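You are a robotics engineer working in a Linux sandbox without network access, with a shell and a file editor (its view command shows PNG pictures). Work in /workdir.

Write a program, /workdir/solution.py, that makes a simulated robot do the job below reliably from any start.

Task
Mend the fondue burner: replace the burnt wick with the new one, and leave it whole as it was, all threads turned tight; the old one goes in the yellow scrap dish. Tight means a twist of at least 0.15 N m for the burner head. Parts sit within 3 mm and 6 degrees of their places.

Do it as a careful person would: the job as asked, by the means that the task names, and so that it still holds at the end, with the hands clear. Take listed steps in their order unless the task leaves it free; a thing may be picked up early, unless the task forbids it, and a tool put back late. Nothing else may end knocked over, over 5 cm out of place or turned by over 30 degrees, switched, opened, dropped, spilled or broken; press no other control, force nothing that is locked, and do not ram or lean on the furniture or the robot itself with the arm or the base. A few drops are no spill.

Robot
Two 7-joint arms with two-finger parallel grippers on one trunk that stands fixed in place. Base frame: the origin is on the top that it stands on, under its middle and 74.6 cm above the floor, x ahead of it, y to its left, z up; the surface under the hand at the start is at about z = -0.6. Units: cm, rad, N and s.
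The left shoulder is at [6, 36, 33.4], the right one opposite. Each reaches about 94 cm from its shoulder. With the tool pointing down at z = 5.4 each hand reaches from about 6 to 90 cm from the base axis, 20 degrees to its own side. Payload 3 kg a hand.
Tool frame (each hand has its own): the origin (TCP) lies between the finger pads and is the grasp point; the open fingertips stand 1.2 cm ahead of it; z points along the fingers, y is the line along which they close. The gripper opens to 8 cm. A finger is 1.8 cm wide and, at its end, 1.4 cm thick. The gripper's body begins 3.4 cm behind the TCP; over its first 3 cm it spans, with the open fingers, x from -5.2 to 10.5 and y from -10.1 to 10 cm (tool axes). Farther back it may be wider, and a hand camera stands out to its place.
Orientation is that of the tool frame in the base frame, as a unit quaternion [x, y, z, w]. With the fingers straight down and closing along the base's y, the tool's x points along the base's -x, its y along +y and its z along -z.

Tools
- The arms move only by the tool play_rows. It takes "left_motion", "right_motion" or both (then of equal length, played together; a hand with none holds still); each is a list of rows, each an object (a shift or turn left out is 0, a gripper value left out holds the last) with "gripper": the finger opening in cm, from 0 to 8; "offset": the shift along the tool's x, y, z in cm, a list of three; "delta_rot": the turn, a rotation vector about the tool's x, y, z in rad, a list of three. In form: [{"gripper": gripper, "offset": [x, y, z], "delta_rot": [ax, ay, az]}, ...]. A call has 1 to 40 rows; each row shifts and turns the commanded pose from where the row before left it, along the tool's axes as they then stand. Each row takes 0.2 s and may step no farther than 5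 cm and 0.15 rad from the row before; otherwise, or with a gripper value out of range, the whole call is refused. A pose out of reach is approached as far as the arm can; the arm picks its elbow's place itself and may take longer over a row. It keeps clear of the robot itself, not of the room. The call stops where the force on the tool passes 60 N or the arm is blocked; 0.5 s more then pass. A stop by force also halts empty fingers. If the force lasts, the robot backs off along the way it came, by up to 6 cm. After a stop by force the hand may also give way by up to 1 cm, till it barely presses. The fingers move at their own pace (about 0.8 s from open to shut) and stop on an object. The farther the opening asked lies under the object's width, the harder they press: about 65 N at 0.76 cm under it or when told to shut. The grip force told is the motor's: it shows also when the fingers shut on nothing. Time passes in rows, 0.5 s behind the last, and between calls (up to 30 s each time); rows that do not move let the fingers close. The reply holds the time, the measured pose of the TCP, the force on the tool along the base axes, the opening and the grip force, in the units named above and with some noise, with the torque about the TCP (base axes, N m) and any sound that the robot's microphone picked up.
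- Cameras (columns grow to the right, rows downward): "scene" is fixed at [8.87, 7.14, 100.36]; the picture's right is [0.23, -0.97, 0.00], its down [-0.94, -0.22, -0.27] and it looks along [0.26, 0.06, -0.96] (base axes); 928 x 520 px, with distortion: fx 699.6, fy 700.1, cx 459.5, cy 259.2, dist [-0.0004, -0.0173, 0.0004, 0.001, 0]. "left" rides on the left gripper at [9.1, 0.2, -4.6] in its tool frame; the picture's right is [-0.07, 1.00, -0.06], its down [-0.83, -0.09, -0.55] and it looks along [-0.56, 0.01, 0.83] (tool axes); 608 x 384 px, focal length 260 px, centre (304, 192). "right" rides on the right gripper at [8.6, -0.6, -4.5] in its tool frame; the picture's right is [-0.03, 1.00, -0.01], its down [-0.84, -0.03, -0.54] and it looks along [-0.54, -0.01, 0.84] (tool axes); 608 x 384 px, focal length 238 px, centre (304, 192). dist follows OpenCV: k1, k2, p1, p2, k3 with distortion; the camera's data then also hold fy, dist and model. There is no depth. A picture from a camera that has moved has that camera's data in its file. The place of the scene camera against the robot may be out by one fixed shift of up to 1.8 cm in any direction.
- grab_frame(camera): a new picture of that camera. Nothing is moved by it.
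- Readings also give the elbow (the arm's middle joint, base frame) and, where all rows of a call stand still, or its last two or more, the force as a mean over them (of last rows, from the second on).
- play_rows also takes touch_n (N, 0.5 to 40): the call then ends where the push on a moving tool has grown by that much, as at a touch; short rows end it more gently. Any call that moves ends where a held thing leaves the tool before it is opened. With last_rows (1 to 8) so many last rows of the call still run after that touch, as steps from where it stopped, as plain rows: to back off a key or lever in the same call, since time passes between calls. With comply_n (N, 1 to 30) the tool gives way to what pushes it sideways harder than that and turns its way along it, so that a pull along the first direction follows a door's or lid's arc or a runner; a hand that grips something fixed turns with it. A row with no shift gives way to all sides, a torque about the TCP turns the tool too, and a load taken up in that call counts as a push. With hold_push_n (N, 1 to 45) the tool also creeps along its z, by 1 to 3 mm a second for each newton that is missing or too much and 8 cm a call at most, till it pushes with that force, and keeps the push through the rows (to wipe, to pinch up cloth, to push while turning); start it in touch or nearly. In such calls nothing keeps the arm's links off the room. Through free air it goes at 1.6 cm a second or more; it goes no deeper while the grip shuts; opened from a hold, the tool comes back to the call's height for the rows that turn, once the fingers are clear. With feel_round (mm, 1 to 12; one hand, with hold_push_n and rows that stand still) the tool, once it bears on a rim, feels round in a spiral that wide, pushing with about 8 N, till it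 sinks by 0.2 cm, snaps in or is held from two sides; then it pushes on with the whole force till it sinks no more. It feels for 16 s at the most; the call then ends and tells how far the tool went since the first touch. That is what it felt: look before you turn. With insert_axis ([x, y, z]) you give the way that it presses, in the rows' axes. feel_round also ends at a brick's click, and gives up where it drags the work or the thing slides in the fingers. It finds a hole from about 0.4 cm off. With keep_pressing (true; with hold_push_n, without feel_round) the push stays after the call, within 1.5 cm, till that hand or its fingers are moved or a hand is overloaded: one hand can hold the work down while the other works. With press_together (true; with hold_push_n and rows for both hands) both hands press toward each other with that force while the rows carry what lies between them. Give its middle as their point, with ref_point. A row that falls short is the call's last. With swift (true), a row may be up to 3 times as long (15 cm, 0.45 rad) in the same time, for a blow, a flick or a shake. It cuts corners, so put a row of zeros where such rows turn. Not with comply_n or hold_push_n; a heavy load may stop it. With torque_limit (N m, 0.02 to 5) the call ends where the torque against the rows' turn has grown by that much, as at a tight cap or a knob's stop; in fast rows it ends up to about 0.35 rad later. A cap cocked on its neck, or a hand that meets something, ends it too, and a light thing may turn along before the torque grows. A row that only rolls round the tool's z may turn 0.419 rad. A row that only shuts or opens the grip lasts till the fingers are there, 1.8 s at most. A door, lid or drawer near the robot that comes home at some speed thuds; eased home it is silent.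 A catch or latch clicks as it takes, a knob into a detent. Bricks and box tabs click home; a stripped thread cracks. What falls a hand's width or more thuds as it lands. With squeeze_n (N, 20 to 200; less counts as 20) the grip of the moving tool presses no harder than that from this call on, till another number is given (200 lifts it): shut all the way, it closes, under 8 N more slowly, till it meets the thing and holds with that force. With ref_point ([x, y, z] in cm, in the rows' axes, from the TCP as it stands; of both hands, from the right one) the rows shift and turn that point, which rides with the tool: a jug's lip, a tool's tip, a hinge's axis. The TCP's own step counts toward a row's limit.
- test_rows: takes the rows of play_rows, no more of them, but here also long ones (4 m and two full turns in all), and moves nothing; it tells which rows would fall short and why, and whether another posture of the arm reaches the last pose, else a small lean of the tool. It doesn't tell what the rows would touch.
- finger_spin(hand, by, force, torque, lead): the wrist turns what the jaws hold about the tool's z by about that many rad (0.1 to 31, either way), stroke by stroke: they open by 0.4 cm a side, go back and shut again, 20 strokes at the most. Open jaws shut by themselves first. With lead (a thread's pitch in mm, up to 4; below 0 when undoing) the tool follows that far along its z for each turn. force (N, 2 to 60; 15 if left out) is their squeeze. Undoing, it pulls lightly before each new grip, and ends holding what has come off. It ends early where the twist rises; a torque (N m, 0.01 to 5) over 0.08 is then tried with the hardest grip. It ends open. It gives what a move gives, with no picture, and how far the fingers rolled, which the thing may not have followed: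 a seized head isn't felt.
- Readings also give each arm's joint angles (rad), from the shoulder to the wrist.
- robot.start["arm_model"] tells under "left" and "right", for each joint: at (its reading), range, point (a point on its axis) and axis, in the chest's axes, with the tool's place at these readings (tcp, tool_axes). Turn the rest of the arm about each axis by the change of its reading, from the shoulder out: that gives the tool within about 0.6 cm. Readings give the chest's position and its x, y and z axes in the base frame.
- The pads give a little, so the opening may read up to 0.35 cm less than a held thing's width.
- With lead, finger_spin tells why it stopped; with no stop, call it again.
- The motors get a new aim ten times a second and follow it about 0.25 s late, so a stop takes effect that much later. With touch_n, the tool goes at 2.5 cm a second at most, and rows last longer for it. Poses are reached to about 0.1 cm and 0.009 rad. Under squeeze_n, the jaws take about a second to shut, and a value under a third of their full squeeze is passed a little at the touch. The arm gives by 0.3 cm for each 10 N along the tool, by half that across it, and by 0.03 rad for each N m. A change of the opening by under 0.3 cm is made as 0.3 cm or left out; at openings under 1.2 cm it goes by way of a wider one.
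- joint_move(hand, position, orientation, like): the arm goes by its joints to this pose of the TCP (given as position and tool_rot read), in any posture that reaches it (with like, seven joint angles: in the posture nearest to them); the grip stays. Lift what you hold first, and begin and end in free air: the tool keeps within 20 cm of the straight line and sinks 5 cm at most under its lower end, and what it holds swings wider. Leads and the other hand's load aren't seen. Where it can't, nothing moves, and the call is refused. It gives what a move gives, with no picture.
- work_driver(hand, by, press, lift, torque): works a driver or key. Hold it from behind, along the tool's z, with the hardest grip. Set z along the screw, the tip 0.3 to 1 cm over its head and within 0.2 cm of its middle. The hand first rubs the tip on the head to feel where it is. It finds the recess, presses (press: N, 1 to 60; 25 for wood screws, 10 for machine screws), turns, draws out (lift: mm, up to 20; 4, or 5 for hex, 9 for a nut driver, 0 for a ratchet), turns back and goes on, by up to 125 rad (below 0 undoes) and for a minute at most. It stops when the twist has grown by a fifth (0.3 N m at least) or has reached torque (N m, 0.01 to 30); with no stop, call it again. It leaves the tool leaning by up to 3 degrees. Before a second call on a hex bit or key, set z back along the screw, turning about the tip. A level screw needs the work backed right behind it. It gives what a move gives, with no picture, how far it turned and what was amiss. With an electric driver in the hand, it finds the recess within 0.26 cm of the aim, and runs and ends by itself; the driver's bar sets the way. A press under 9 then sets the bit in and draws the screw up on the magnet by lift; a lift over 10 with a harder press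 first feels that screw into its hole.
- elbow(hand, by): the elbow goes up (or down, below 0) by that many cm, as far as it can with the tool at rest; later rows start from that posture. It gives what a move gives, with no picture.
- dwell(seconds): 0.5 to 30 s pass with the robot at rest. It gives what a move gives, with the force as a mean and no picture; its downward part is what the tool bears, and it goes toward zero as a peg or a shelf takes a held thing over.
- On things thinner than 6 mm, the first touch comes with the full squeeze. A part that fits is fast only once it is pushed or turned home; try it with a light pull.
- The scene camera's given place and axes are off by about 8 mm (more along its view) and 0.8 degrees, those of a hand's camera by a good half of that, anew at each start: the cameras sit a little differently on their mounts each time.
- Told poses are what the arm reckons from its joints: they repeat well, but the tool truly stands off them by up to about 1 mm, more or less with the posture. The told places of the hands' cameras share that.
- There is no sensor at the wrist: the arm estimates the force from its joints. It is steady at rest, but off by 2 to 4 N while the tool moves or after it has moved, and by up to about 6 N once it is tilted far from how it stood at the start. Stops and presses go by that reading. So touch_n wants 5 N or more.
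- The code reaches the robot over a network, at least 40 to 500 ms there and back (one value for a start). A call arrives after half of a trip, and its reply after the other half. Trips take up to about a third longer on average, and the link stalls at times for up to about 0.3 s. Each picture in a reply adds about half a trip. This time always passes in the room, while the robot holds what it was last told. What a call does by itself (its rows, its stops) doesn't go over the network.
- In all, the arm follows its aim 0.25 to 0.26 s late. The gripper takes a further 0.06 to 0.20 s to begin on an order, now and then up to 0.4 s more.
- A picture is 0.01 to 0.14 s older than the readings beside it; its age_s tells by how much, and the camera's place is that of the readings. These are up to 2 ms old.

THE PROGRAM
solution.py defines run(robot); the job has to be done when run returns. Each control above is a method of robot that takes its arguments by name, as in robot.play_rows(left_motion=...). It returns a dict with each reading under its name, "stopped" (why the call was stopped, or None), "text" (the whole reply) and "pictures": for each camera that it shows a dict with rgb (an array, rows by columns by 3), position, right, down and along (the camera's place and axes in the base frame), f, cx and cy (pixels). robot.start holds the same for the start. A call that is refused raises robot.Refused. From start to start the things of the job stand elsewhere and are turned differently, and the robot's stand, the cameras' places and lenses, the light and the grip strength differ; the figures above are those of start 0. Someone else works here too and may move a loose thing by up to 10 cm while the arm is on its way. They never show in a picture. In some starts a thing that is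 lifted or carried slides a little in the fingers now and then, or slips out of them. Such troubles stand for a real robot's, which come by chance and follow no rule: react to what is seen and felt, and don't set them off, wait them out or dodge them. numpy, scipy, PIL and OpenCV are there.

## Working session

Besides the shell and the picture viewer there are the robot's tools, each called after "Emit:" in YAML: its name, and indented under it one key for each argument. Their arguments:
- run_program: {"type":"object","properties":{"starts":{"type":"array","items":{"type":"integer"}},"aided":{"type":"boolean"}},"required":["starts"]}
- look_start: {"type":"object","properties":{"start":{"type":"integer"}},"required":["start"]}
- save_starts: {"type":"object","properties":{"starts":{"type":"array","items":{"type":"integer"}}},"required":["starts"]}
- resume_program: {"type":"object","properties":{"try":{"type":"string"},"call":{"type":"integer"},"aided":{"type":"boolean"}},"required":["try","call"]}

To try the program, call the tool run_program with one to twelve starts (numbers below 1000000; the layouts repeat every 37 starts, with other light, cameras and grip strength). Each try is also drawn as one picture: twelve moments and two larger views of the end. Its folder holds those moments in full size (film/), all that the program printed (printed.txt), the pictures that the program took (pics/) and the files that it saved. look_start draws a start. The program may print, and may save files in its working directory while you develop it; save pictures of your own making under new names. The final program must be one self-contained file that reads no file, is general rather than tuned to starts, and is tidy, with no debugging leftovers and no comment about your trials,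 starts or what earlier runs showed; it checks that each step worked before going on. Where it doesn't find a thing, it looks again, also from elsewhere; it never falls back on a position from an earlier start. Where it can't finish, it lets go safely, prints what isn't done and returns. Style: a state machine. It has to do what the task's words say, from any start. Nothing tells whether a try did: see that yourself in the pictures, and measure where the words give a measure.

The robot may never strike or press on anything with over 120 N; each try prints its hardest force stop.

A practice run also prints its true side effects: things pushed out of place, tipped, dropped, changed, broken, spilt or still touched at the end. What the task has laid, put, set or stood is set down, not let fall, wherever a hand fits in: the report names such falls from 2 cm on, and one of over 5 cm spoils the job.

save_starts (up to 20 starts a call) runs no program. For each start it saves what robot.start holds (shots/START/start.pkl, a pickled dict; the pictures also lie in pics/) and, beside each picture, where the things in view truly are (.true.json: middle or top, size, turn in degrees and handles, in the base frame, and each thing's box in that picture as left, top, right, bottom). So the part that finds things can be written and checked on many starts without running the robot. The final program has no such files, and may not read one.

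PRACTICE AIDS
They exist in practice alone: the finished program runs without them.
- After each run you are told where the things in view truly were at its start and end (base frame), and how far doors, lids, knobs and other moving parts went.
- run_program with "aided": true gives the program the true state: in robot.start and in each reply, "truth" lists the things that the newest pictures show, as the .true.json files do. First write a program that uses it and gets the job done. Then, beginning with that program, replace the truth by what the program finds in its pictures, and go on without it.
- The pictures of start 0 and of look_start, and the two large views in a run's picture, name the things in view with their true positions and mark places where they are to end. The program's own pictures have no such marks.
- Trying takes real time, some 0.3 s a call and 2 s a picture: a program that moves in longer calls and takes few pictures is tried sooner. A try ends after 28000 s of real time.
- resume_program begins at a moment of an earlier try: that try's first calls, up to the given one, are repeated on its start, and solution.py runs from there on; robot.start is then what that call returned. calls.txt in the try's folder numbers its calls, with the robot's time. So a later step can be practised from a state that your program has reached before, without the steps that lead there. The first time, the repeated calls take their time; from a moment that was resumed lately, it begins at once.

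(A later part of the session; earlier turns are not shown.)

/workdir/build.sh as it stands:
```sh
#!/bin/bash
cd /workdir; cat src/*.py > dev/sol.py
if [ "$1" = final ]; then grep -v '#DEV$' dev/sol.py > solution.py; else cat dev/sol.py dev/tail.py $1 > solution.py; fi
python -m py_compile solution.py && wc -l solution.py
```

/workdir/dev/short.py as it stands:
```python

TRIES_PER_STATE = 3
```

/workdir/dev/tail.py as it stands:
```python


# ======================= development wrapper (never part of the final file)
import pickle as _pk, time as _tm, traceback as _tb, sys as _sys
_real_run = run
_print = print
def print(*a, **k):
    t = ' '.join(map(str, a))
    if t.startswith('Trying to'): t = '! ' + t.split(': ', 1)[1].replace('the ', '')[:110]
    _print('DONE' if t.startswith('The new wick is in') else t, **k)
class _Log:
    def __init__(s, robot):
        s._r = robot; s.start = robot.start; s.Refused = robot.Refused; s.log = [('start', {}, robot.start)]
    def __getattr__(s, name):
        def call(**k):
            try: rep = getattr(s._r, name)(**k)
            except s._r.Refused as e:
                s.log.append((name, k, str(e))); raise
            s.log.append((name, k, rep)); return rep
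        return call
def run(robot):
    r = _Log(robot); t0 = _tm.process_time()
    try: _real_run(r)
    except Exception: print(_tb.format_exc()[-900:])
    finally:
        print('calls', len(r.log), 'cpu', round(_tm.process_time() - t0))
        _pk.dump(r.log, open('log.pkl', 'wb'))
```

Emit:
run_program:
  starts: [172,173,174,175,176,177,178,179,180,181,182,183]

```text
start 172: the program ran to its end; ended at 935 s after 517 calls; force stops 0; side effects: none; picture: runs/059_start172/film.png
truly, at the start (base frame, cm): new wick middle [28.2, 27.3, 2.2], turned -121.0 degrees; snuffer middle [32.7, 4.5, 7.8], turned -99.0 degrees; pot support middle [33.8, 4.3, 10.2], turned -99.0 degrees; burner head middle [32.7, 4.5, 5.3], turned -99.0 degrees; yellow scrap dish top [38.2, 28.5, 1.1], turned -92.0 degrees; fondue burner leaflet middle [62.6, 12.1, 12.8], turned -99.0 degrees; scrap dish middle [38.2, 28.5, 1.8], turned 88.0 degrees; burner stand middle [32.7, 4.5, 5.7], turned -99.0 degrees; green work board middle [32.7, 4.5, 0.1], turned -99.0 degrees
truly, at the end (base frame, cm): snuffer middle [32.7, 4.7, 7.8], turned -99.0 degrees; pot support middle [33.8, 4.5, 10.2], turned -100.0 degrees; burner head middle [32.7, 4.7, 5.3], turned -89.0 degrees; burnt wick middle [38.3, 28.4, 2.6], turned -70.0 degrees; yellow scrap dish top [38.2, 28.5, 1.1], turned -92.0 degrees
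Trying to unscrew the burner head: the burner head does not come free.
The new wick is in, the burner is whole with its head tight, and the burnt wick is in the dish.

start 173: the program ran to its end; ended at 827 s after 427 calls; force stops 0; side effects: none; picture: runs/059_start173/film.png
truly, at the start (base frame, cm): new wick middle [24.4, 24.2, 1.8], turned -151.0 degrees; snuffer middle [34.9, 7.7, 7.4], turned -83.0 degrees; pot support middle [36.0, 7.9, 9.8], turned -83.0 degrees; burner head middle [34.9, 7.7, 4.8], turned -83.0 degrees; yellow scrap dish top [35.3, 29.7, 0.7], turned -86.0 degrees; fondue burner leaflet middle [61.6, 23.3, 12.4], turned -83.0 degrees; scrap dish middle [35.3, 29.7, 1.4], turned 94.0 degrees; burner stand middle [34.9, 7.7, 5.3], turned -83.0 degrees; green work board middle [34.9, 7.7, -0.3], turned -83.0 degrees
truly, at the end (base frame, cm): snuffer middle [35.2, 7.8, 7.4], turned -48.0 degrees; pot support middle [36.4, 7.9, 9.8], turned -83.0 degrees; burner head middle [35.2, 7.8, 4.8], turned 153.0 degrees; burnt wick middle [35.3, 29.8, 2.2], turned -70.0 degrees; yellow scrap dish top [35.3, 29.7, 0.7], turned -86.0 degrees
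The new wick is in, the burner is whole with its head tight, and the burnt wick is in the dish.

start 174: the program ran to its end; ended at 989 s after 503 calls; force stops 0; side effects: none; picture: runs/059_start174/film.png
truly, at the start (base frame, cm): new wick middle [63.2, -23.4, 1.6], turned 96.0 degrees; snuffer middle [36.5, -20.7, 6.8], turned 146.0 degrees; pot support middle [35.9, -21.6, 9.1], turned 146.0 degrees; burner head middle [36.5, -20.7, 4.5], turned 146.0 degrees; yellow scrap dish top [54.7, -32.7, 0.6], turned 31.0 degrees; fondue burner leaflet middle [42.2, -57.4, 12.3], turned 145.0 degrees; scrap dish middle [54.7, -32.7, 1.2], turned -149.0 degrees; burner stand middle [36.5, -20.7, 4.9], turned 146.0 degrees; green work board middle [36.5, -20.7, -0.4], turned 146.0 degrees
truly, at the end (base frame, cm): snuffer middle [36.6, -20.9, 6.8], turned -178.0 degrees; pot support middle [36.0, -21.9, 9.1], turned 146.0 degrees; burner head middle [36.6, -20.9, 4.5], turned -116.0 degrees; burnt wick middle [54.6, -33.2, 2.0], turned 110.0 degrees; yellow scrap dish top [54.7, -32.7, 0.6], turned 31.0 degrees; fondue burner leaflet middle [42.2, -57.4, 12.3], turned 145.0 degrees
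Trying to put the snuffer back: the snuffer is no longer where it was.
The new wick is in, the burner is whole with its head tight, and the burnt wick is in the dish.

start 175: the program ran to its end; ended at 1082 s after 574 calls; force stops 0; side effects: none; picture: runs/059_start175/film.png
truly, at the start (base frame, cm): new wick middle [27.6, 23.2, 1.9], turned 130.0 degrees; snuffer middle [32.8, -0.9, 7.2], turned -104.0 degrees; pot support middle [33.9, -1.2, 9.5], turned -104.0 degrees; burner head middle [32.8, -0.9, 4.8], turned -104.0 degrees; yellow scrap dish top [42.3, 19.8, 0.8], turned -99.0 degrees; fondue burner leaflet middle [60.9, 1.7, 12.5], turned -103.0 degrees; burner stand middle [32.8, -0.9, 5.2], turned -104.0 degrees; scrap dish middle [42.3, 19.8, 1.5], turned 81.0 degrees; green work board middle [32.8, -0.9, -0.1], turned -104.0 degrees
truly, at the end (base frame, cm): snuffer middle [32.7, -0.9, 7.2], turned -75.0 degrees; pot support middle [33.8, -1.2, 9.5], turned -104.0 degrees; burner head middle [32.7, -0.9, 4.8], turned 14.0 degrees; burnt wick middle [42.3, 19.6, 2.3], turned -29.0 degrees; yellow scrap dish top [42.4, 19.7, 0.8], turned -99.0 degrees
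Trying to put the new wick in: there is no room for the right hand there.
Trying to put the pot support back: the pot support slipped out of the fingers.
The new wick is in, the burner is whole with its head tight, and the burnt wick is in the dish.

start 176: the program ran to its end; ended at 974 s after 517 calls; force stops 0; side effects: none; picture: runs/059_start176/film.png
truly, at the start (base frame, cm): new wick middle [22.6, 26.9, 2.0], turned -15.0 degrees; snuffer middle [34.8, 7.7, 7.5], turned -82.0 degrees; pot support middle [35.9, 7.8, 9.8], turned -82.0 degrees; burner head middle [34.8, 7.7, 5.0], turned -82.0 degrees; yellow scrap dish top [34.3, 30.7, 0.9], turned -77.0 degrees; scrap dish middle [34.3, 30.7, 1.6], turned 103.0 degrees; fondue burner leaflet middle [61.0, 22.7, 12.6], turned -85.0 degrees; burner stand middle [34.8, 7.7, 5.4], turned -82.0 degrees; green work board middle [34.8, 7.7, 0.0], turned -82.0 degrees
truly, at the end (base frame, cm): snuffer middle [35.2, 7.8, 7.5], turned -111.0 degrees; pot support middle [36.3, 7.9, 9.8], turned -81.0 degrees; burner head middle [35.1, 7.7, 5.0], turned -167.0 degrees; burnt wick middle [34.4, 30.7, 2.4], turned -70.0 degrees; yellow scrap dish top [34.3, 30.8, 0.9], turned -77.0 degrees
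Trying to lift off the snuffer: the snuffer slipped out of the fingers.
Trying to unscrew the burner head: the burner head does not come free.
The new wick is in, the burner is whole with its head tight, and the burnt wick is in the dish.

start 177: the program ran to its end; ended at 1150 s after 545 calls; force stops 0; side effects: none; picture: runs/059_start177/film.png
truly, at the start (base frame, cm): new wick middle [26.2, 19.7, 2.1], turned -54.0 degrees; snuffer middle [31.7, 2.1, 7.6], turned -104.0 degrees; pot support middle [32.8, 1.8, 10.0], turned -104.0 degrees; burner head middle [31.7, 2.1, 5.1], turned -104.0 degrees; yellow scrap dish top [38.7, 25.9, 1.0], turned -99.0 degrees; fondue burner leaflet middle [61.0, 7.1, 12.7], turned -101.0 degrees; scrap dish middle [38.7, 25.9, 1.6], turned 81.0 degrees; burner stand middle [31.7, 2.1, 5.5], turned -104.0 degrees; green work board middle [31.7, 2.1, 0.0], turned -104.0 degrees
truly, at the end (base frame, cm): snuffer middle [33.1, 2.3, 7.6], turned 35.0 degrees; pot support middle [34.1, 1.9, 10.0], turned -105.0 degrees; burner head middle [33.0, 2.2, 5.1], turned 70.0 degrees; burnt wick middle [38.9, 25.7, 2.5], turned -90.0 degrees; yellow scrap dish top [38.7, 25.9, 1.0], turned -99.0 degrees
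Trying to put the new wick in: the new wick is no longer where it was.
The new wick is in, the burner is whole with its head tight, and the burnt wick is in the dish.

start 178: the program ran to its end; ended at 1095 s after 494 calls; force stops 0; side effects: none; picture: runs/059_start178/film.png
truly, at the start (base frame, cm): new wick middle [18.1, 21.8, 0.8], turned 67.0 degrees; snuffer middle [35.5, 5.6, 7.5], turned -84.0 degrees; pot support middle [36.7, 5.7, 9.9], turned -84.0 degrees; burner head middle [35.5, 5.6, 5.0], turned -84.0 degrees; yellow scrap dish top [35.2, 28.5, 0.9], turned -84.0 degrees; scrap dish middle [35.2, 28.5, 1.5], turned 96.0 degrees; fondue burner leaflet middle [62.7, 20.3, 12.6], turned -84.0 degrees; burner stand middle [35.5, 5.6, 5.4], turned -84.0 degrees
truly, at the end (base frame, cm): snuffer middle [35.7, 5.6, 7.5], turned -25.0 degrees; pot support middle [36.8, 5.7, 9.9], turned -84.0 degrees; burner head middle [35.7, 5.6, 5.0], turned 132.0 degrees; burnt wick middle [35.5, 28.3, 2.3], turned -70.0 degrees; yellow scrap dish top [35.2, 28.5, 0.9], turned -84.0 degrees
Trying to put the new wick in: the new wick is no longer where it was.
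The new wick is in, the burner is whole with its head tight, and the burnt wick is in the dish.

start 179: the program ran to its end; ended at 999 s after 526 calls; force stops 0; side effects: none; picture: runs/059_start179/film.png
truly, at the start (base frame, cm): new wick middle [22.2, 19.5, 0.4], turned -15.0 degrees; snuffer middle [32.7, -1.4, 6.8], turned -104.0 degrees; pot support middle [33.8, -1.6, 9.0], turned -104.0 degrees; burner head middle [32.7, -1.4, 4.4], turned -104.0 degrees; yellow scrap dish top [40.7, 20.4, 0.5], turned -105.0 degrees; fondue burner leaflet middle [61.4, 2.8, 12.3], turned -103.0 degrees; scrap dish middle [40.7, 20.4, 1.2], turned 75.0 degrees; burner stand middle [32.7, -1.4, 4.8], turned -104.0 degrees; green work board middle [32.7, -1.4, -0.4], turned -104.0 degrees
truly, at the end (base frame, cm): snuffer middle [32.6, -1.3, 6.8], turned -107.0 degrees; pot support middle [33.6, -1.8, 9.0], turned -117.0 degrees; burner head middle [32.6, -1.3, 4.4], turned 110.0 degrees; burnt wick middle [40.6, 20.8, 1.9], turned -30.0 degrees; yellow scrap dish top [40.7, 20.4, 0.5], turned -105.0 degrees
Trying to lift off the snuffer: the snuffer does not come free.
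The new wick is in, the burner is whole with its head tight, and the burnt wick is in the dish.

start 180: the program ran to its end; ended at 855 s after 495 calls; force stops 0; side effects: none; picture: runs/059_start180/film.png
truly, at the start (base frame, cm): new wick middle [23.8, 22.7, 1.7], turned -39.0 degrees; snuffer middle [31.9, 2.4, 7.1], turned -101.0 degrees; pot support middle [33.0, 2.2, 9.4], turned -101.0 degrees; burner head middle [31.9, 2.4, 4.6], turned -101.0 degrees; yellow scrap dish top [39.7, 23.4, 0.6], turned -133.0 degrees; scrap dish middle [39.7, 23.4, 1.3], turned 47.0 degrees; fondue burner leaflet middle [61.6, 11.6, 12.4], turned -105.0 degrees; burner stand middle [31.9, 2.4, 5.1], turned -101.0 degrees; green work board middle [31.9, 2.4, -0.3], turned -101.0 degrees
truly, at the end (base frame, cm): snuffer middle [31.9, 2.3, 7.1], turned -72.0 degrees; pot support middle [33.0, 2.1, 9.4], turned -101.0 degrees; burner head middle [31.9, 2.4, 4.6], turned 113.0 degrees; burnt wick middle [39.7, 23.4, 2.1], turned -49.0 degrees; yellow scrap dish top [39.7, 23.4, 0.6], turned -133.0 degrees
The new wick is in, the burner is whole with its head tight, and the burnt wick is in the dish.

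start 181: the program ran to its end; ended at 932 s after 526 calls; force stops 0; side effects: none; picture: runs/059_start181/film.png
truly, at the start (base frame, cm): new wick middle [13.0, 23.8, 0.5], turned -147.0 degrees; snuffer middle [24.6, 4.6, 6.9], turned -103.0 degrees; pot support middle [25.6, 4.3, 9.2], turned -103.0 degrees; burner head middle [24.6, 4.6, 4.5], turned -103.0 degrees; yellow scrap dish top [31.2, 27.6, 0.7], turned -99.0 degrees; fondue burner leaflet middle [53.1, 7.1, 12.4], turned -98.0 degrees; scrap dish middle [31.2, 27.6, 1.3], turned 81.0 degrees
truly, at the end (base frame, cm): snuffer middle [25.1, 5.2, 6.9], turned -62.0 degrees; pot support middle [26.1, 5.0, 9.2], turned -102.0 degrees; burner head middle [25.1, 5.2, 4.5], turned -119.0 degrees; burnt wick middle [31.4, 27.3, 2.1], turned -94.0 degrees; yellow scrap dish top [31.2, 27.6, 0.7], turned -99.0 degrees
Trying to screw the burner head on: the burner head is no longer where it was.
The new wick is in, the burner is whole with its head tight, and the burnt wick is in the dish.

start 182: the program ran to its end; ended at 3211 s after 2112 calls; force stops 0; side effects: none; picture: runs/059_start182/film.png
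truly, at the start (base frame, cm): new wick middle [24.1, 19.4, 2.3], turned -136.0 degrees; snuffer middle [33.9, -1.3, 7.5], turned -96.0 degrees; pot support middle [35.0, -1.4, 9.7], turned -96.0 degrees; burner head middle [33.9, -1.3, 5.1], turned -96.0 degrees; yellow scrap dish top [39.5, 19.8, 1.2], turned 81.0 degrees; fondue burner leaflet middle [61.7, 5.2, 13.0], turned -101.0 degrees; scrap dish middle [39.5, 19.8, 1.9], turned -99.0 degrees; burner stand middle [33.9, -1.3, 5.5], turned -96.0 degrees; green work board middle [33.9, -1.3, 0.3], turned -96.0 degrees
truly, at the end (base frame, cm): new wick middle [24.1, 19.4, 2.3], turned -136.0 degrees; snuffer middle [24.2, -12.2, 2.2], turned -51.0 degrees; pot support middle [32.3, -23.2, 1.4], turned -90.0 degrees; burner head middle [37.2, -12.6, 2.7], turned 131.0 degrees; burnt wick middle [39.5, 19.9, 2.6], turned -29.0 degrees; yellow scrap dish top [39.5, 19.8, 1.2], turned 81.0 degrees
Trying to find the burner, the dish and the new wick: the new wick is nowhere to be seen.
Trying to find the burner, the dish and the new wick: the new wick is nowhere to be seen.
Trying to find the burner, the dish and the new wick: the new wick is nowhere to be seen.
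Trying to find the burner, the dish and the new wick: the new wick is nowhere to be seen.
Trying to find the burner, the dish and the new wick: the new wick is nowhere to be seen.
Trying to find the burner, the dish and the new wick: the new wick is nowhere to be seen.
Trying to find the burner, the dish and the new wick: the new wick is nowhere to be seen.
Trying to find the burner, the dish and the new wick: the new wick is nowhere to be seen.
Trying to find the burner, the dish and the new wick: the new wick is nowhere to be seen.
Trying to put the new wick in: the new wick is nowhere to be seen.
Trying to put the new wick in: the new wick is nowhere to be seen.
Trying to put the new wick in: the new wick is no longer where it was.
Trying to put the new wick in: the new wick is nowhere to be seen.
Trying to put the new wick in: the new wick is nowhere to be seen.
Trying to put the new wick in: the new wick is nowhere to be seen.
Trying to put the new wick in: the new wick is nowhere to be seen.
Trying to put the new wick in: the new wick is nowhere to be seen.
Trying to put the new wick in: the new wick is nowhere to be seen.
Trying to put the new wick in: the new wick is nowhere to be seen.
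Not done: put the new wick in; screw the burner head on; tighten the burner head; put the snuffer back; put the pot support back; turn the burner back to how it stood; look the work over; take the hands away.

start 183: the program ran to its end; ended at 931 s after 487 calls; force stops 0; side effects: none; picture: runs/059_start183/film.png
truly, at the start (base frame, cm): new wick middle [28.6, 22.0, 2.1], turned -27.0 degrees; snuffer middle [33.4, 0.2, 7.6], turned -104.0 degrees; pot support middle [34.5, -0.1, 10.0], turned -104.0 degrees; burner head middle [33.4, 0.2, 5.1], turned -104.0 degrees; yellow scrap dish top [40.8, 24.1, 1.0], turned -97.0 degrees; fondue burner leaflet middle [64.2, 8.4, 12.8], turned -105.0 degrees; scrap dish middle [40.8, 24.1, 1.7], turned 83.0 degrees; burner stand middle [33.4, 0.2, 5.6], turned -104.0 degrees; green work board middle [33.4, 0.2, 0.1], turned -104.0 degrees
truly, at the end (base frame, cm): snuffer middle [33.2, 0.2, 7.6], turned -74.0 degrees; pot support middle [34.1, -0.4, 10.0], turned -124.0 degrees; burner head middle [33.2, 0.2, 5.1], turned 49.0 degrees; burnt wick middle [40.8, 24.1, 2.5], turned -30.0 degrees; yellow scrap dish top [40.8, 24.1, 1.0], turned -97.0 degrees
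The new wick is in, the burner is whole with its head tight, and the burnt wick is in the dish.
```

```bash
cd /workdir; ls runs/059_start182/pics/*.png | xargs -n1 basename | sort -n | head -40 | tr '\n' ' '; cat src/d_workplace.py | sed -n 1,256p
```

```text
000_left.png 000_right.png 000_scene.png 006_scene.png 009_left.png 013_scene.png 018_right.png 021_right.png 023_right.png 026_right.png 028_right.png 032_right.png 037_scene.png 044_right.png 050_right.png 054_right.png 109_right.png 117_left.png 119_left.png 121_left.png 124_left.png 126_left.png 131_left.png 187_left.png 241_scene.png 248_right.png 252_right.png 256_right.png 259_right.png 313_right.png 317_right.png 326_left.png 331_left.png 345_right.png 407_scene.png 413_right.png 423_left.png 431_right.png 435_right.png 442_right.png # ---------------------------------------------------------------- the workplace

MAP_STEP = 0.5
MAP = np.stack(np.meshgrid(np.arange(-10, 95, MAP_STEP), np.arange(-75, 75, MAP_STEP), [0.0]), -1)[:, :, 0]
TILE = 5.0
LEAST_LEAFLET_GAP = 1.5
TOPPLES_AT = 0.7

LIKE_ENOUGH = 0.3
FITS_WELL = 0.55

# The merit of a match adds up how well its edges and its colours fit.
PLAUSIBLE, LIKELY, BEYOND_DOUBT = 0.93, 1.2, 1.35


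def rank(match):
    """Of two matches of like merit, the upright one is the likelier."""
    merit, body = match
    return merit and merit + 0.15 * (tilt_of(body.pose) < 0.3)


def ring_mean(layer, inner, outer):
    """For each cell of a map: the mean of the cells between two distances from it."""
    steps = np.arange(-outer, outer + 0.01, MAP_STEP)
    distance = np.hypot(*np.meshgrid(steps, steps))
    ring = (distance >= inner) & (distance <= outer)
    return cv2.filter2D(layer.astype(np.float32), -1, ring / ring.sum())


def best_first(scored):
    """Rank (score, body) pairs, so that many at one place do not crowd out a good one elsewhere."""
    scored = sorted(scored, key=lambda each: -each[0])
    middles = np.array([body.middle for _, body in scored])
    weights = [score * 0.97 ** np.sum(flat_distance(middles[:k], body.middle) < 3)
               for k, (score, body) in enumerate(scored)]
    return [scored[k][1] for k in np.argsort(weights)[::-1]]


def ways_to_stand(kind, yaw):
    """The turns in which an upright thing may be found; of those that look the same, the one nearest this yaw."""
    yaws = np.arange(-kind.period / 2, kind.period / 2, 0.175) if kind.period else [0]
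    return [turn((yaw + more) * UP) for more in yaws]


def ways_to_tumble(kind):
    """The turns in which a round thing may come to rest: cocked, on its side, on its rim and top, upside down."""
    def tilted(tilt, count):
        return [turn(tilt * heading(2 * np.pi * k / count)) for k in range(count)]

    turns = tilted(0.55, 6) + tilted(np.pi / 2, 12) + tilted(2.15, 12) + tilted(np.pi, 1)
    return turns[:12] if kind.two_way else turns


def ways_to_lean(downhill):
    return [turn(tilt * heading(downhill + np.pi / 2 + skew)) for tilt in (0.3, 0.6, 0.9) for skew in (-0.5, 0, 0.5)]


class Workplace:
    """What is known of the board and of the things on it, all of it from pictures and touch."""

    def __init__(self):
        self.things = {}
        self.mounted = [OLD_WICK, HEAD, SNUFFER, SUPPORT]
        self.board = None  # the pose of the middle of its top; x points at the leaflet
        self.board_half = None
        self.leaflet_gap = LEAST_LEAFLET_GAP
        self.mirages = []  # things and places where a closer look did not find them

    def body(self, name):
        """A thing where it was last seen. The stand comes with all that is mounted on it."""
        if name == STAND:
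            on_it = [solid.raised(KINDS[part].seat) for part in self.mounted for solid in KINDS[part].shape.solids]
            return self.things[STAND]._replace(shape=Shape(*KINDS[STAND].shape.solids, *on_it))
        return self.seated(name) if name in self.mounted else self.things[name]

    def whole_of(self, name):
        return STAND if name in self.mounted else name

    def seated(self, name):
        stand = self.things[STAND]
        return Body(KINDS[name].shape, shifted(stand.pose, KINDS[name].seat * stand.scale * UP), stand.scale)

    def all_but(self, name):
        return [self.body(other) for other in self.things if other != name]

    def unmount(self, name):
        if name in self.mounted:
            self.things[name] = self.seated(name)
            self.mounted.remove(name)

    def mount(self, name):
        del self.things[name]
        self.mounted.append(name)

    def board_points(self, margin=1.5, step=1.0):
        return apply(self.board, flat_grid(*(self.board_half - margin), step))

    def on_board(self, points):
        return (np.abs(apply(inverse(self.board), points)[..., :2]) < self.board_half).all(-1)

    def level(self, points):
        """The height of the board, or beside it of the table, under each point."""
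        return self.board[2, 3] - BOARD_THICKNESS * ~self.on_board(points)

    def ground(self, point, name=None):
        """Where a thing would come to rest under a point."""
        rise = 0.0
        if name not in (STAND, DISH):
            for other, radius, height in ((STAND, PLATE.radius, PLATE.high), (DISH, 4.5, DISH_FLOOR)):
                if other in self.things and flat_distance(point, self.things[other].position) < radius:
                    rise = height
        return np.array([point[0], point[1], self.level(point) + rise])

    def leaflet(self, board=None, step=2.5):
        """The nearest that the leaflet's face can stand: it leans back from its foot behind the board."""
        y, z = np.meshgrid(np.arange(-20, 46, step), np.arange(0, 28, step))
        face = np.stack([self.board_half[0] + self.leaflet_gap + 0.3 * z, y, z], -1)
        return apply(self.board if board is None else board, face)

    def in_work_area(self, point):
        """Whether a point lies on or beside the board, before the leaflet. The hands go nowhere else."""
        (x, y, _), (half_x, half_y) = apply(inverse(self.board), point), self.board_half
        return -half_x - 17 < x < half_x + self.leaflet_gap + 1.5 and abs(y) < half_y + 6

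    def obstacles(self, but):
        bodies = [self.things[name]._replace(shape=KINDS[name].shape) for name in self.things if name != but]
        bodies += [self.seated(name) for name in self.mounted if name != but]
        return np.vstack([body.points for body in bodies] + [self.leaflet().reshape(-1, 3), TRUNK.points])

    def free_spots(self, name):
        """Places on the board where a part can wait, and how awkward each is."""
        radius = KINDS[name].shape.radius
        spots = self.board_points(margin=radius + 2)
        cost = flat_distance(spots, self.things[STAND].position)
        cost += 4 * np.maximum(apply(inverse(self.board), spots)[:, 0] - 4, 0)
        cost += 2 * np.maximum(TRUNK.radius + 15 - flat_distance(spots, np.zeros(3)), 0)
        for other, body in self.things.items():
            if other != name:
                gap = flat_distance(spots, body.position) - body.shape.radius - radius
                cost += np.where(gap < 1, np.inf, 5 * np.maximum(max(radius, 4.5 if other == STAND else 3) - gap, 0))
                cost += 1.5 * np.maximum(12 - gap, 0) * (other in (DISH, NEW_WICK))
        return spots[np.isfinite(cost)], cost[np.isfinite(cost)]

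    def on_burner(self, name):
        return flat_distance(self.body(name).position, self.things[STAND].position) < 1

    def has_tumbled(self, name):
        upward = self.body(name).pose[2, 2]
        return not KINDS[name].period and (abs(upward) if KINDS[name].two_way else upward) < np.cos(TOPPLES_AT)

    def goal(self, name):
        return self.things[DISH if name == OLD_WICK else STAND].position

    def in_dish(self, name):
        inside = apply(inverse(self.things[DISH].matrix), self.things[name].middle)
        return np.abs(inside[:2]).max() < 3.2 and inside[2] < 2.7

    def tuned(self, view):
        """The picture with its colour masks set by the board and the stand's plate."""
        if self.board is not None:
            points = self.board_points()
            colour = cast([*self.all_but(None), *view.hand], view.camera.eye, points - view.camera.eye)[2]
            view.balance(points)
            view.narrow_red(points[colour == Colour.RED])
        return view

    def singled_out(self, name, view):
        """The picture without the table and without all things but one."""
        ground = Shape(Bar(Colour.GREEN, (*-self.board_half + BOARD_RIM, -1), (*self.board_half - BOARD_RIM, 0)),
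                       Bar(Colour.BROWN, (*-self.board_half - 17, -2), (*self.board_half + 12, -1)))
        return view.without([*self.all_but(name), Body(ground, self.board)])

    def find_burner(self, view):
        """Look for a red plate with green all round it, and for the board from there."""
        ground = MAP + PLATE.high * UP
        pixels = view.camera.project(ground)
        red, green = view.shows(Colour.RED, pixels), view.shows(Colour.GREEN, pixels)
        score = (ring_mean(red, 0, 7.5) - ring_mean(red, 9.5, 12)) * ring_mean(green, 9.5, 12)
        if score.max() < 0.2:
            return False
        middle = ground.reshape(-1, 3)[score.argmax()]
        self.things[STAND] = Body(KINDS[STAND].shape, pose(middle))
        view.balance(middle + flat_grid(11, 11, 1))
        self.measure_board([view])
        return True

    def measure_board(self, views):
        """Find the board by the straight borders of the green round the stand, and the leaflet's side of it."""
        middle = self.things[STAND].position
        ground = MAP + middle[2] * UP
        green = np.any([view.shows(Colour.GREEN, view.camera.project(ground)) for view in views], axis=0)
        under_stand = flat_distance(ground, middle) < 10
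        patches, _ = ndimage.label(ndimage.binary_opening(green | under_stand, iterations=3))
        cells = ground[ndimage.binary_fill_holes(patches == patches[under_stand].max())] - middle
        marks = np.arange(-60, 60, 0.1)

        def profile(angle):
            return ndimage.gaussian_filter1d(np.histogram(cells @ heading(angle), marks)[0].astype(float), 5)

        across = max(np.arange(0, np.pi, 0.01), key=lambda angle: np.sum(np.diff(profile(angle)) ** 2))
        ends = np.array([marks[np.flatnonzero(counts > 0.3 * counts.max())[[0, -1]]]
                         for counts in (profile(across), profile(across + np.pi / 2))])
        board = pose(middle, turn(across * UP)) @ pose((*ends.mean(1), 0))
        self.board_half = (ends[:, 1] - ends[:, 0]) / 2 + BOARD_RIM
        self.board = max((board @ frame for frame in all_round(2)),
                         key=lambda each: sum(self.leaflet_likeness(view, each) for view in views))

    def leaflet_likeness(self, view, board):
        """How much reddish print amid paper shows where the leaflet would be if the board lay this way round."""
        pixels = view.camera.project(self.leaflet(board, step=0.7))
        paper = view.shows(Colour.CREAM, pixels)
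        ink = view.shows(Colour.RED, pixels) | view.shows(Colour.COPPER, pixels)
        return np.mean(ndimage.binary_closing(paper, iterations=7) & ink)

    def measure_leaflet(self, views):
        """See how far behind the board the first paper shows."""
        gaps = np.arange(LEAST_LEAFLET_GAP, 7, 0.25)
        strip = apply(self.board, [[(self.board_half[0] + gap + 0.5, y, -BOARD_THICKNESS) for y in range(-15, 40)]
                                   for gap in gaps])
        votes = np.sum([view.shows(Colour.CREAM, view.camera.project(strip)) for view in views], axis=0)
        self.leaflet_gap = gaps[np.argmax(np.sum(votes > 1, axis=1) >= 4)]

    def ways_to_rest(self, name, spot, fallen):
        kind, from_stand = KINDS[name], spot - self.things[STAND].position
        upright = ways_to_stand(kind, yaw_of(self.things[name].pose) if name in self.things else 0)
        if fallen and not kind.period:
            return upright + ways_to_tumble(kind)
        if fallen and name == SUPPORT and 1 < np.linalg.norm(from_stand[:2]) < 13:
            return upright + [lean @ axes for lean in ways_to_lean(bearing(from_stand)) for axes in upright]
        return upright

    def sightings(self, name, view, round_about, reach, fallen=True):
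        """The places within reach of a point where the picture looks most like the thing, the best first."""
        kind, others = KINDS[name], self.all_but(name)
        shape = self.body(name).shape if name == STAND else kind.shape
        scale = 1.0 if name == DISH else self.things[STAND].scale
        colours = np.unique([solid.colour for solid in kind.shape.solids])[:, None]
        spots = [(self.ground(tile, name), False) for tile in round_about + flat_grid(reach, reach, TILE)]
        spots += [(self.seated(name).position + rise * UP, True) for rise in (0, 1.2) if kind.seat and fallen]
        offsets, found = flat_grid(TILE / 2, TILE / 2, 0.5), []
        for spot, on_seat in spots:
            if view.shows(colours, view.camera.project(spot + offsets + UP), leftover=True).mean() < 0.02:
                continue
            near = [body for body in others if flat_distance(body.position, spot) < 20]
            for axes in self.ways_to_rest(name, spot, fallen):
                body = Body(shape, pose(axes=axes), scale).resting_at(spot)
                scores = likeness(view, body, near, offsets)
                body = body.moved(pose(offsets[scores.argmax()]))
                if scores.max() > 0.7 * LIKE_ENOUGH and (on_seat or self.has_room(name, body, near)):
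                    found.append((likeness(view, body, near)[0] * (1 if self.on_board(spot) else 0.8), body))
        return best_first([each for each in found if each[0] > 0.7 * LIKE_ENOUGH])

    def has_room(self, name, body, others):
        clear = KINDS[name].period or all(other.gap_to(body.middle[None]) > 0.8 for other in others)
        return clear and self.in_work_area(body.middle)
```

View /workdir/runs/059_start182/film.png

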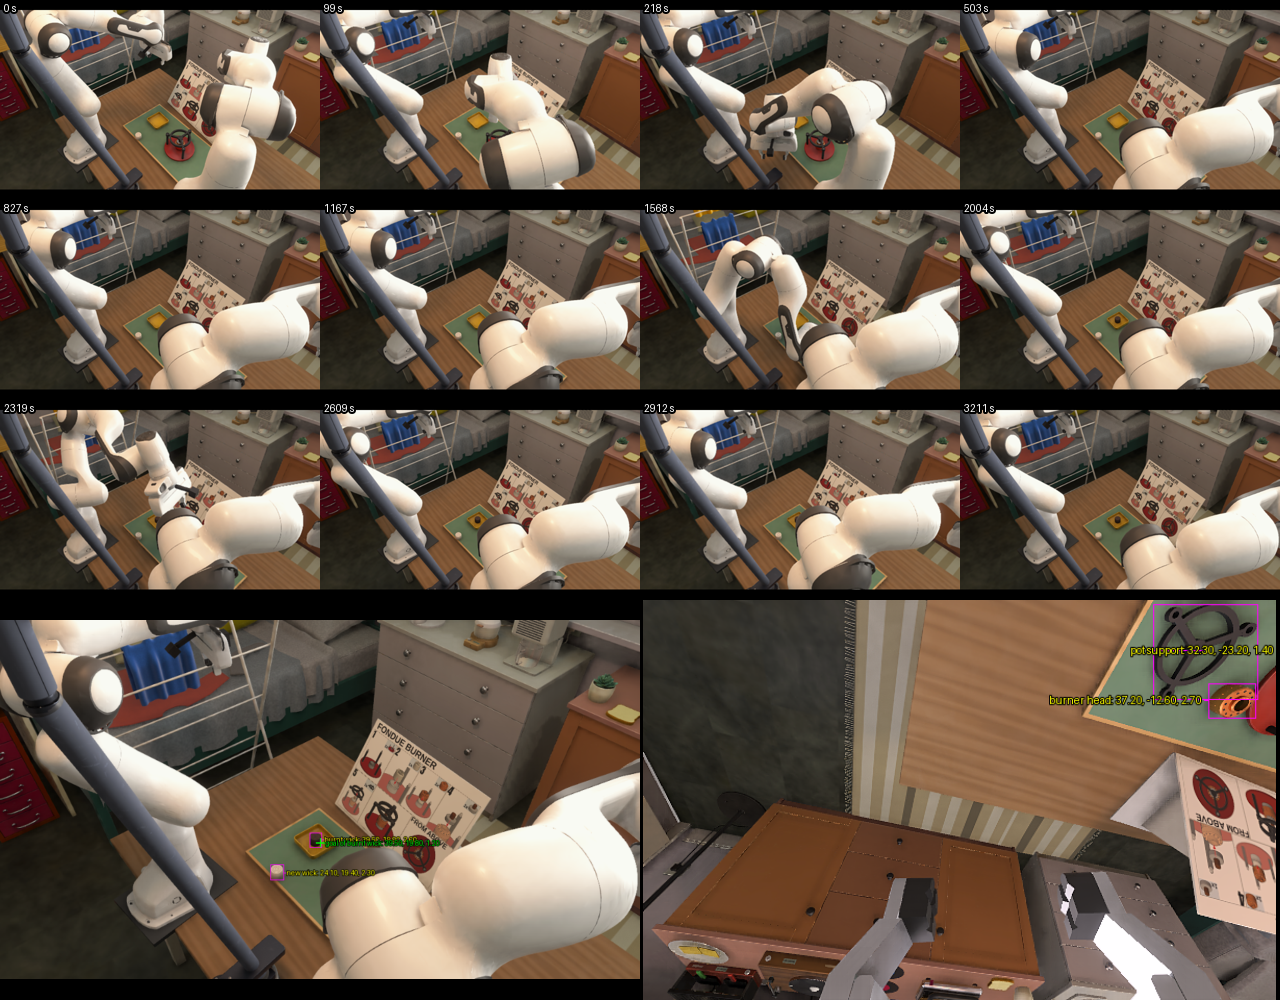

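```bash
cd /workdir && cat dev/survey.py; echo 'TRIES_PER_STATE = 2' >> dev/short.py; ./build.sh dev/short.py; awk '{print $4}' runs/059_start182/calls.txt | head -330 | uniq -c | awk '{printf "%s%s ", $1, substr($2,1,1)}'
```

```text
# the survey alone, with both cameras calibrated
_survey = Job.survey
def _only_survey(self):
    _survey(self)
    for arm in self.hands.arms:
        if not arm.calibrated: self.hands.use(arm)
    return State.CLEAR_HANDS
Job.survey = _only_survey
1885 solution.py
4p 1g 2p 1g 2p 1g 3p 1g 1p 1g 1p 1g 1p 1g 1p 1g 1t 1p 1g 2p 1g 2p 2t 1p 1g 2t 1p 1g 1t 1p 1g 51t 1p 1g 5p 1g 1p 1g 1p 1g 1p 1g 1p 1g 2t 1p 1g 52t 1p 1g 50t 2p 1g 2p 2t 1p 1g 2t 1p 1g 1t 1p 1g 1t 1p 1g 51t 1p 1g 1t 1p 1g 4p 2t 1p 1g 2t 1p 1g 1p 1t 2p 1j 1p 1j 2p 1t 1p 1g 1p 1j 2p 1j 2p 7t 
```

Emit:
run_program:
  starts: [182]
  aided: true

```text
start 182: the program ran to its end; ended at 342 s after 380 calls; force stops 0; side effects: none; picture: runs/060_start182/film.png
truly, at the start (base frame, cm): new wick middle [24.1, 19.4, 2.3], turned -136.0 degrees; snuffer middle [33.9, -1.3, 7.5], turned -96.0 degrees; pot support middle [35.0, -1.4, 9.7], turned -96.0 degrees; burner head middle [33.9, -1.3, 5.1], turned -96.0 degrees; yellow scrap dish top [39.5, 19.8, 1.2], turned 81.0 degrees; fondue burner leaflet middle [61.7, 5.2, 13.0], turned -101.0 degrees; scrap dish middle [39.5, 19.8, 1.9], turned -99.0 degrees; burner stand middle [33.9, -1.3, 5.5], turned -96.0 degrees; green work board middle [33.9, -1.3, 0.3], turned -96.0 degrees
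truly, at the end (base frame, cm): new wick middle [24.1, 19.4, 2.3], turned -136.0 degrees; pot support middle [35.0, -1.4, 9.7], turned -96.0 degrees; yellow scrap dish top [39.5, 19.8, 1.2], turned 81.0 degrees
! new wick is nowhere to be seen.
! new wick is nowhere to be seen.
Not done: find the burner, the dish and the new wick; lift off the pot support; lift off the snuffer; loosen the burner head; unscrew the burner head; put the burnt wick in the scrap dish; put the new wick in; screw the burner head on; tighten the burner head; put the snuffer back; put the pot support back; turn the burner back to how it stood; look the work over; take the hands away.
calls 381 cpu 61
```

```bash
cd /workdir; python dev/replay.py 060_start182 -m 1,245 2>&1 | cut -c1-150 | awk '{k=$1" "$3" "$4; c[k]++; if (c[k]<=2) print}' | head -50; sed -n 295,330p src/d_workplace.py; sed -n 1,95p src/c_sight.py
```

```text
   23 calib right [-0.14  0.46 -0.14 -0.62 -0.79 -0.81 -0.21] scale 0.975 err [0.   0.04 0.06] tilt 0/0 yaw 0.3 z 0.87 half [13.8 32.5]
   26 match scrap dish 1 merit 0.00 edge 0.38 like [0.38] err [-1.15  0.01  0.08] tilt 0/0 yaw -1.4
   26 match scrap dish 1 merit 1.13 edge 0.76 like [0.79] err [-0.01 -0.02  0.03] tilt 0/0 yaw 0.9
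   35 match new wick 1 merit 0.00 edge 0.15 like [0.] err [-2.45  0.41  0.06] tilt 0/0
   35 match new wick 1 merit 0.00 edge 0.51 like [0.24] err [-17.25   8.5   -2.42] tilt 84/0
   89 match new wick 1 merit 0.00 edge 0.17 like [0.] err [27.8  -3.48 -0.04] tilt 0/0
   89 match new wick 1 merit 0.00 edge 0.00 like [0.] err [ 9.47 -4.21  0.75] tilt 0/0
   95 match new wick 1 merit 0.00 edge 0.00 like [0.] err [-20.72 -19.9   -1.15] tilt 0/0
   95 match new wick 1 merit 0.00 edge 0.03 like [0.31] err [  1.88 -10.15   0.78] tilt 0/0
   98 match new wick 1 merit 0.00 edge 0.12 like [0.] err [ 20.35 -18.04   0.1 ] tilt 0/0
   98 match new wick 1 merit 0.00 edge 0.00 like [0.] err [  9.8  -20.66   1.85] tilt 0/0
   115 calib left [ 0.29  0.49  0.11  0.46  0.19  0.69 -0.37] scale 0.975 err [-0.02  0.06  0.05] tilt 0/0 yaw -0.4 z 0.87 half [13.8 32.5]
   118 match new wick 1 merit 0.00 edge 0.13 like [0.03] err [23.62  6.5   0.03] tilt 0/0
   118 match new wick 1 merit 0.81 edge 0.57 like [0.43] err [ 27.08 -15.1   -0.32] tilt 31/0
   121 match new wick 1 merit 0.00 edge 0.70 like [0.14] err [ 28.88 -16.03  -0.1 ] tilt 0/0
   121 match new wick 1 merit 0.00 edge 0.49 like [0.35] err [ 26.09 -30.31   0.27] tilt 90/0
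   >>> 175 Trying to find the burner, the dish and the new wick: the new wick is nowhere to be seen.
   179 match scrap dish 1 merit 1.29 edge 0.81 like [0.94] err [-0.08 -0.03  0.02] tilt 0/0 yaw 0.1
   238 match new wick 1 merit 0.00 edge 0.10 like [0.] err [-2.64  1.15  0.  ] tilt 0/0
   238 match new wick 1 merit 0.00 edge 0.11 like [0.22] err [8.01 6.95 0.3 ] tilt 90/0
   242 match new wick 1 merit 0.00 edge 0.10 like [0.] err [27.7  -3.48  0.07] tilt 0/0
   242 match new wick 1 merit 0.00 edge 0.00 like [0.] err [  9.78 -20.64   1.84] tilt 0/0
log ends
    def spot(self, name, view, least=0.0):
        """Find a thing in a hand's picture: where it was, on its seat, or as far as it may have slid or rolled."""
        def weigh(guess):
            merit, body = self.match(name, [view], guess)
            misled = sum(what == name and flat_distance(where, body.middle) < 3 for what, where in self.mirages)
            return merit * 0.7 ** misled * 0.985 ** max(flat_distance(body.middle, last.middle) - 10, 0), body

        last, view = self.body(name), self.singled_out(name, view)
        matches = [weigh(last)]
        if rank(matches[0]) < BEYOND_DOUBT:
            guesses = self.sightings(name, view, last.middle, 15 if KINDS[name].period else 25)
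            upright = [guess for guess in guesses[6:] if tilt_of(guess.pose) < 0.1]
            matches += map(weigh, guesses[:6] + upright[:2] + ([self.seated(name)] if KINDS[name].seat else []))
            for guess in guesses[6:60 if name == SUPPORT else 20]:
                if max(map(rank, matches)) < LIKELY:
                    matches.append(weigh(guess))
        return self.accept(name, matches, least)


# ---------------------------------------------------------------- sight

BOARD_RGB = np.array([0.40, 0.48, 0.385], np.float32)

# The stages of a fit: how far edges are looked for, and how closely they have to agree (both in pixels).
FROM_AFAR = ((16, 7), (12, 4), (8, 2.5), (5, 1.5), (4, 1.0), (4, 0.8))
FROM_NEAR = FROM_AFAR[2:]

Match = namedtuple("Match", "body camera_error score")


class Camera(namedtuple("Camera", "pose focal centre")):
    @property
    def eye(self):
        return self.pose[:3, 3]

    def corrected(self, error):
        """The error is a shift and a turn in the camera's axes and a share of the focal length."""
        return Camera(self.pose @ pose(error[:3], turn(error[3:6])), self.focal * (1 + error[6]), self.centre)

    def project(self, points):
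        local = (points - self.eye) @ self.pose[:3, :3]
        return local[..., :2] / np.maximum(local[..., 2:], 0.01) * self.focal + self.centre

    def rays(self, pixels):
        return np.c_[(pixels - self.centre) / self.focal, np.ones(len(pixels))] @ self.pose[:3, :3].T


class View:
    """A picture with its camera, the fingers that are in it, and a mask for each colour."""

    def __init__(self, picture, camera_error=np.zeros(7), hand=()):
        focal, centre = np.array([picture["f"], picture.get("fy", picture["f"])]), (picture["cx"], picture["cy"])
        axes = np.stack([picture["right"], picture["down"], picture["along"]], 1)
        self.camera = Camera(pose(picture["position"], axes), focal, np.subtract(centre, 0.5)).corrected(camera_error)
        self.hand = list(hand)
        self.rgb = np.asarray(picture["rgb"], np.float32) / 255
        if "dist" in picture:
            lens = np.array([[focal[0], 0, centre[0]], [0, focal[1], centre[1]], [0, 0, 1]])
            self.rgb = cv2.undistort(self.rgb, lens, np.asarray(picture["dist"], float))
        self.tones = np.log(self.rgb + 0.24)
        self.sort_colours(self.rgb)

    def sort_colours(self, rgb):
        hue, self.saturation, value = cv2.split(cv2.cvtColor(cv2.GaussianBlur(rgb, (0, 0), 0.8), cv2.COLOR_RGB2HSV))
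        self.hue = (hue + 30) % 360 - 30
        self.masks = self.leftover = colour_masks(self.hue, self.saturation, value)

    def showing(self, colour, points):
        """The rows and columns of those points that show in a colour."""
        pixels = self.camera.project(points)
        return tuple(np.round(pixels[self.shows(colour, pixels)]).astype(int).T[::-1])

    def balance(self, board_points):
        """Take the light's cast and brightness out of the masks, by the look of the green board."""
        for _ in range(2):
            samples = self.rgb[self.showing(Colour.GREEN, board_points)]
            if len(samples) > 15:
                self.sort_colours(self.rgb * BOARD_RGB / np.median(samples, axis=0))

    def narrow_red(self, plate_points):
        """Let red end just beyond the hue that the stand's plate has."""
        hues = self.hue[self.showing(Colour.RED, plate_points)]
        if len(hues) > 15:
            self.masks[Colour.RED] &= self.hue < max(np.median(hues) + 5, 10)

    def without(self, bodies):
        """The same view, with only that left over which these bodies do not account for. Wood goes by its tint."""
        size = self.rgb.shape[1::-1]
        grid = np.stack(np.meshgrid(*(np.arange(1.5, length, 4) for length in size)), -1)
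        expected = cast(bodies, self.camera.eye, self.camera.rays(grid.reshape(-1, 2)))[2].reshape(grid.shape[:2])
        agree = self.masks & [cv2.resize(np.float32(expected == colour), size) > 0 for colour in Colour]
        agree[[Colour.GREEN, Colour.STEEL, Colour.COPPER]] = False  # these masks take in too much else
        wood = agree[Colour.BROWN]
        if wood.any():
            wood &= ndimage.binary_opening((np.abs(self.hue - np.median(self.hue[wood])) < 4)
                                           & (self.saturation < np.percentile(self.saturation[wood], 80) + 0.1))
        view = copy(self)
        view.leftover = self.masks & ~agree.any(0)
        return view

    def contains(self, pixels, border=1):
        return ((pixels >= border) & (pixels < np.array(self.rgb.shape[1::-1]) - 1 - border)).all(-1)

    def shows(self, colours, pixels, leftover=False):
        inside = self.contains(pixels)
        index = np.where(inside[..., None], pixels + 0.5, 0).astype(int)
        return (self.leftover if leftover else self.masks)[colours, index[..., 1], index[..., 0]] & inside

    def sample(self, pixels):
        pixels = pixels.astype(np.float32)
        return cv2.remap(self.tones, pixels[..., 0], pixels[..., 1], cv2.INTER_CUBIC, borderMode=cv2.BORDER_REPLICATE)


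def colour_masks(hue, saturation, value):
```

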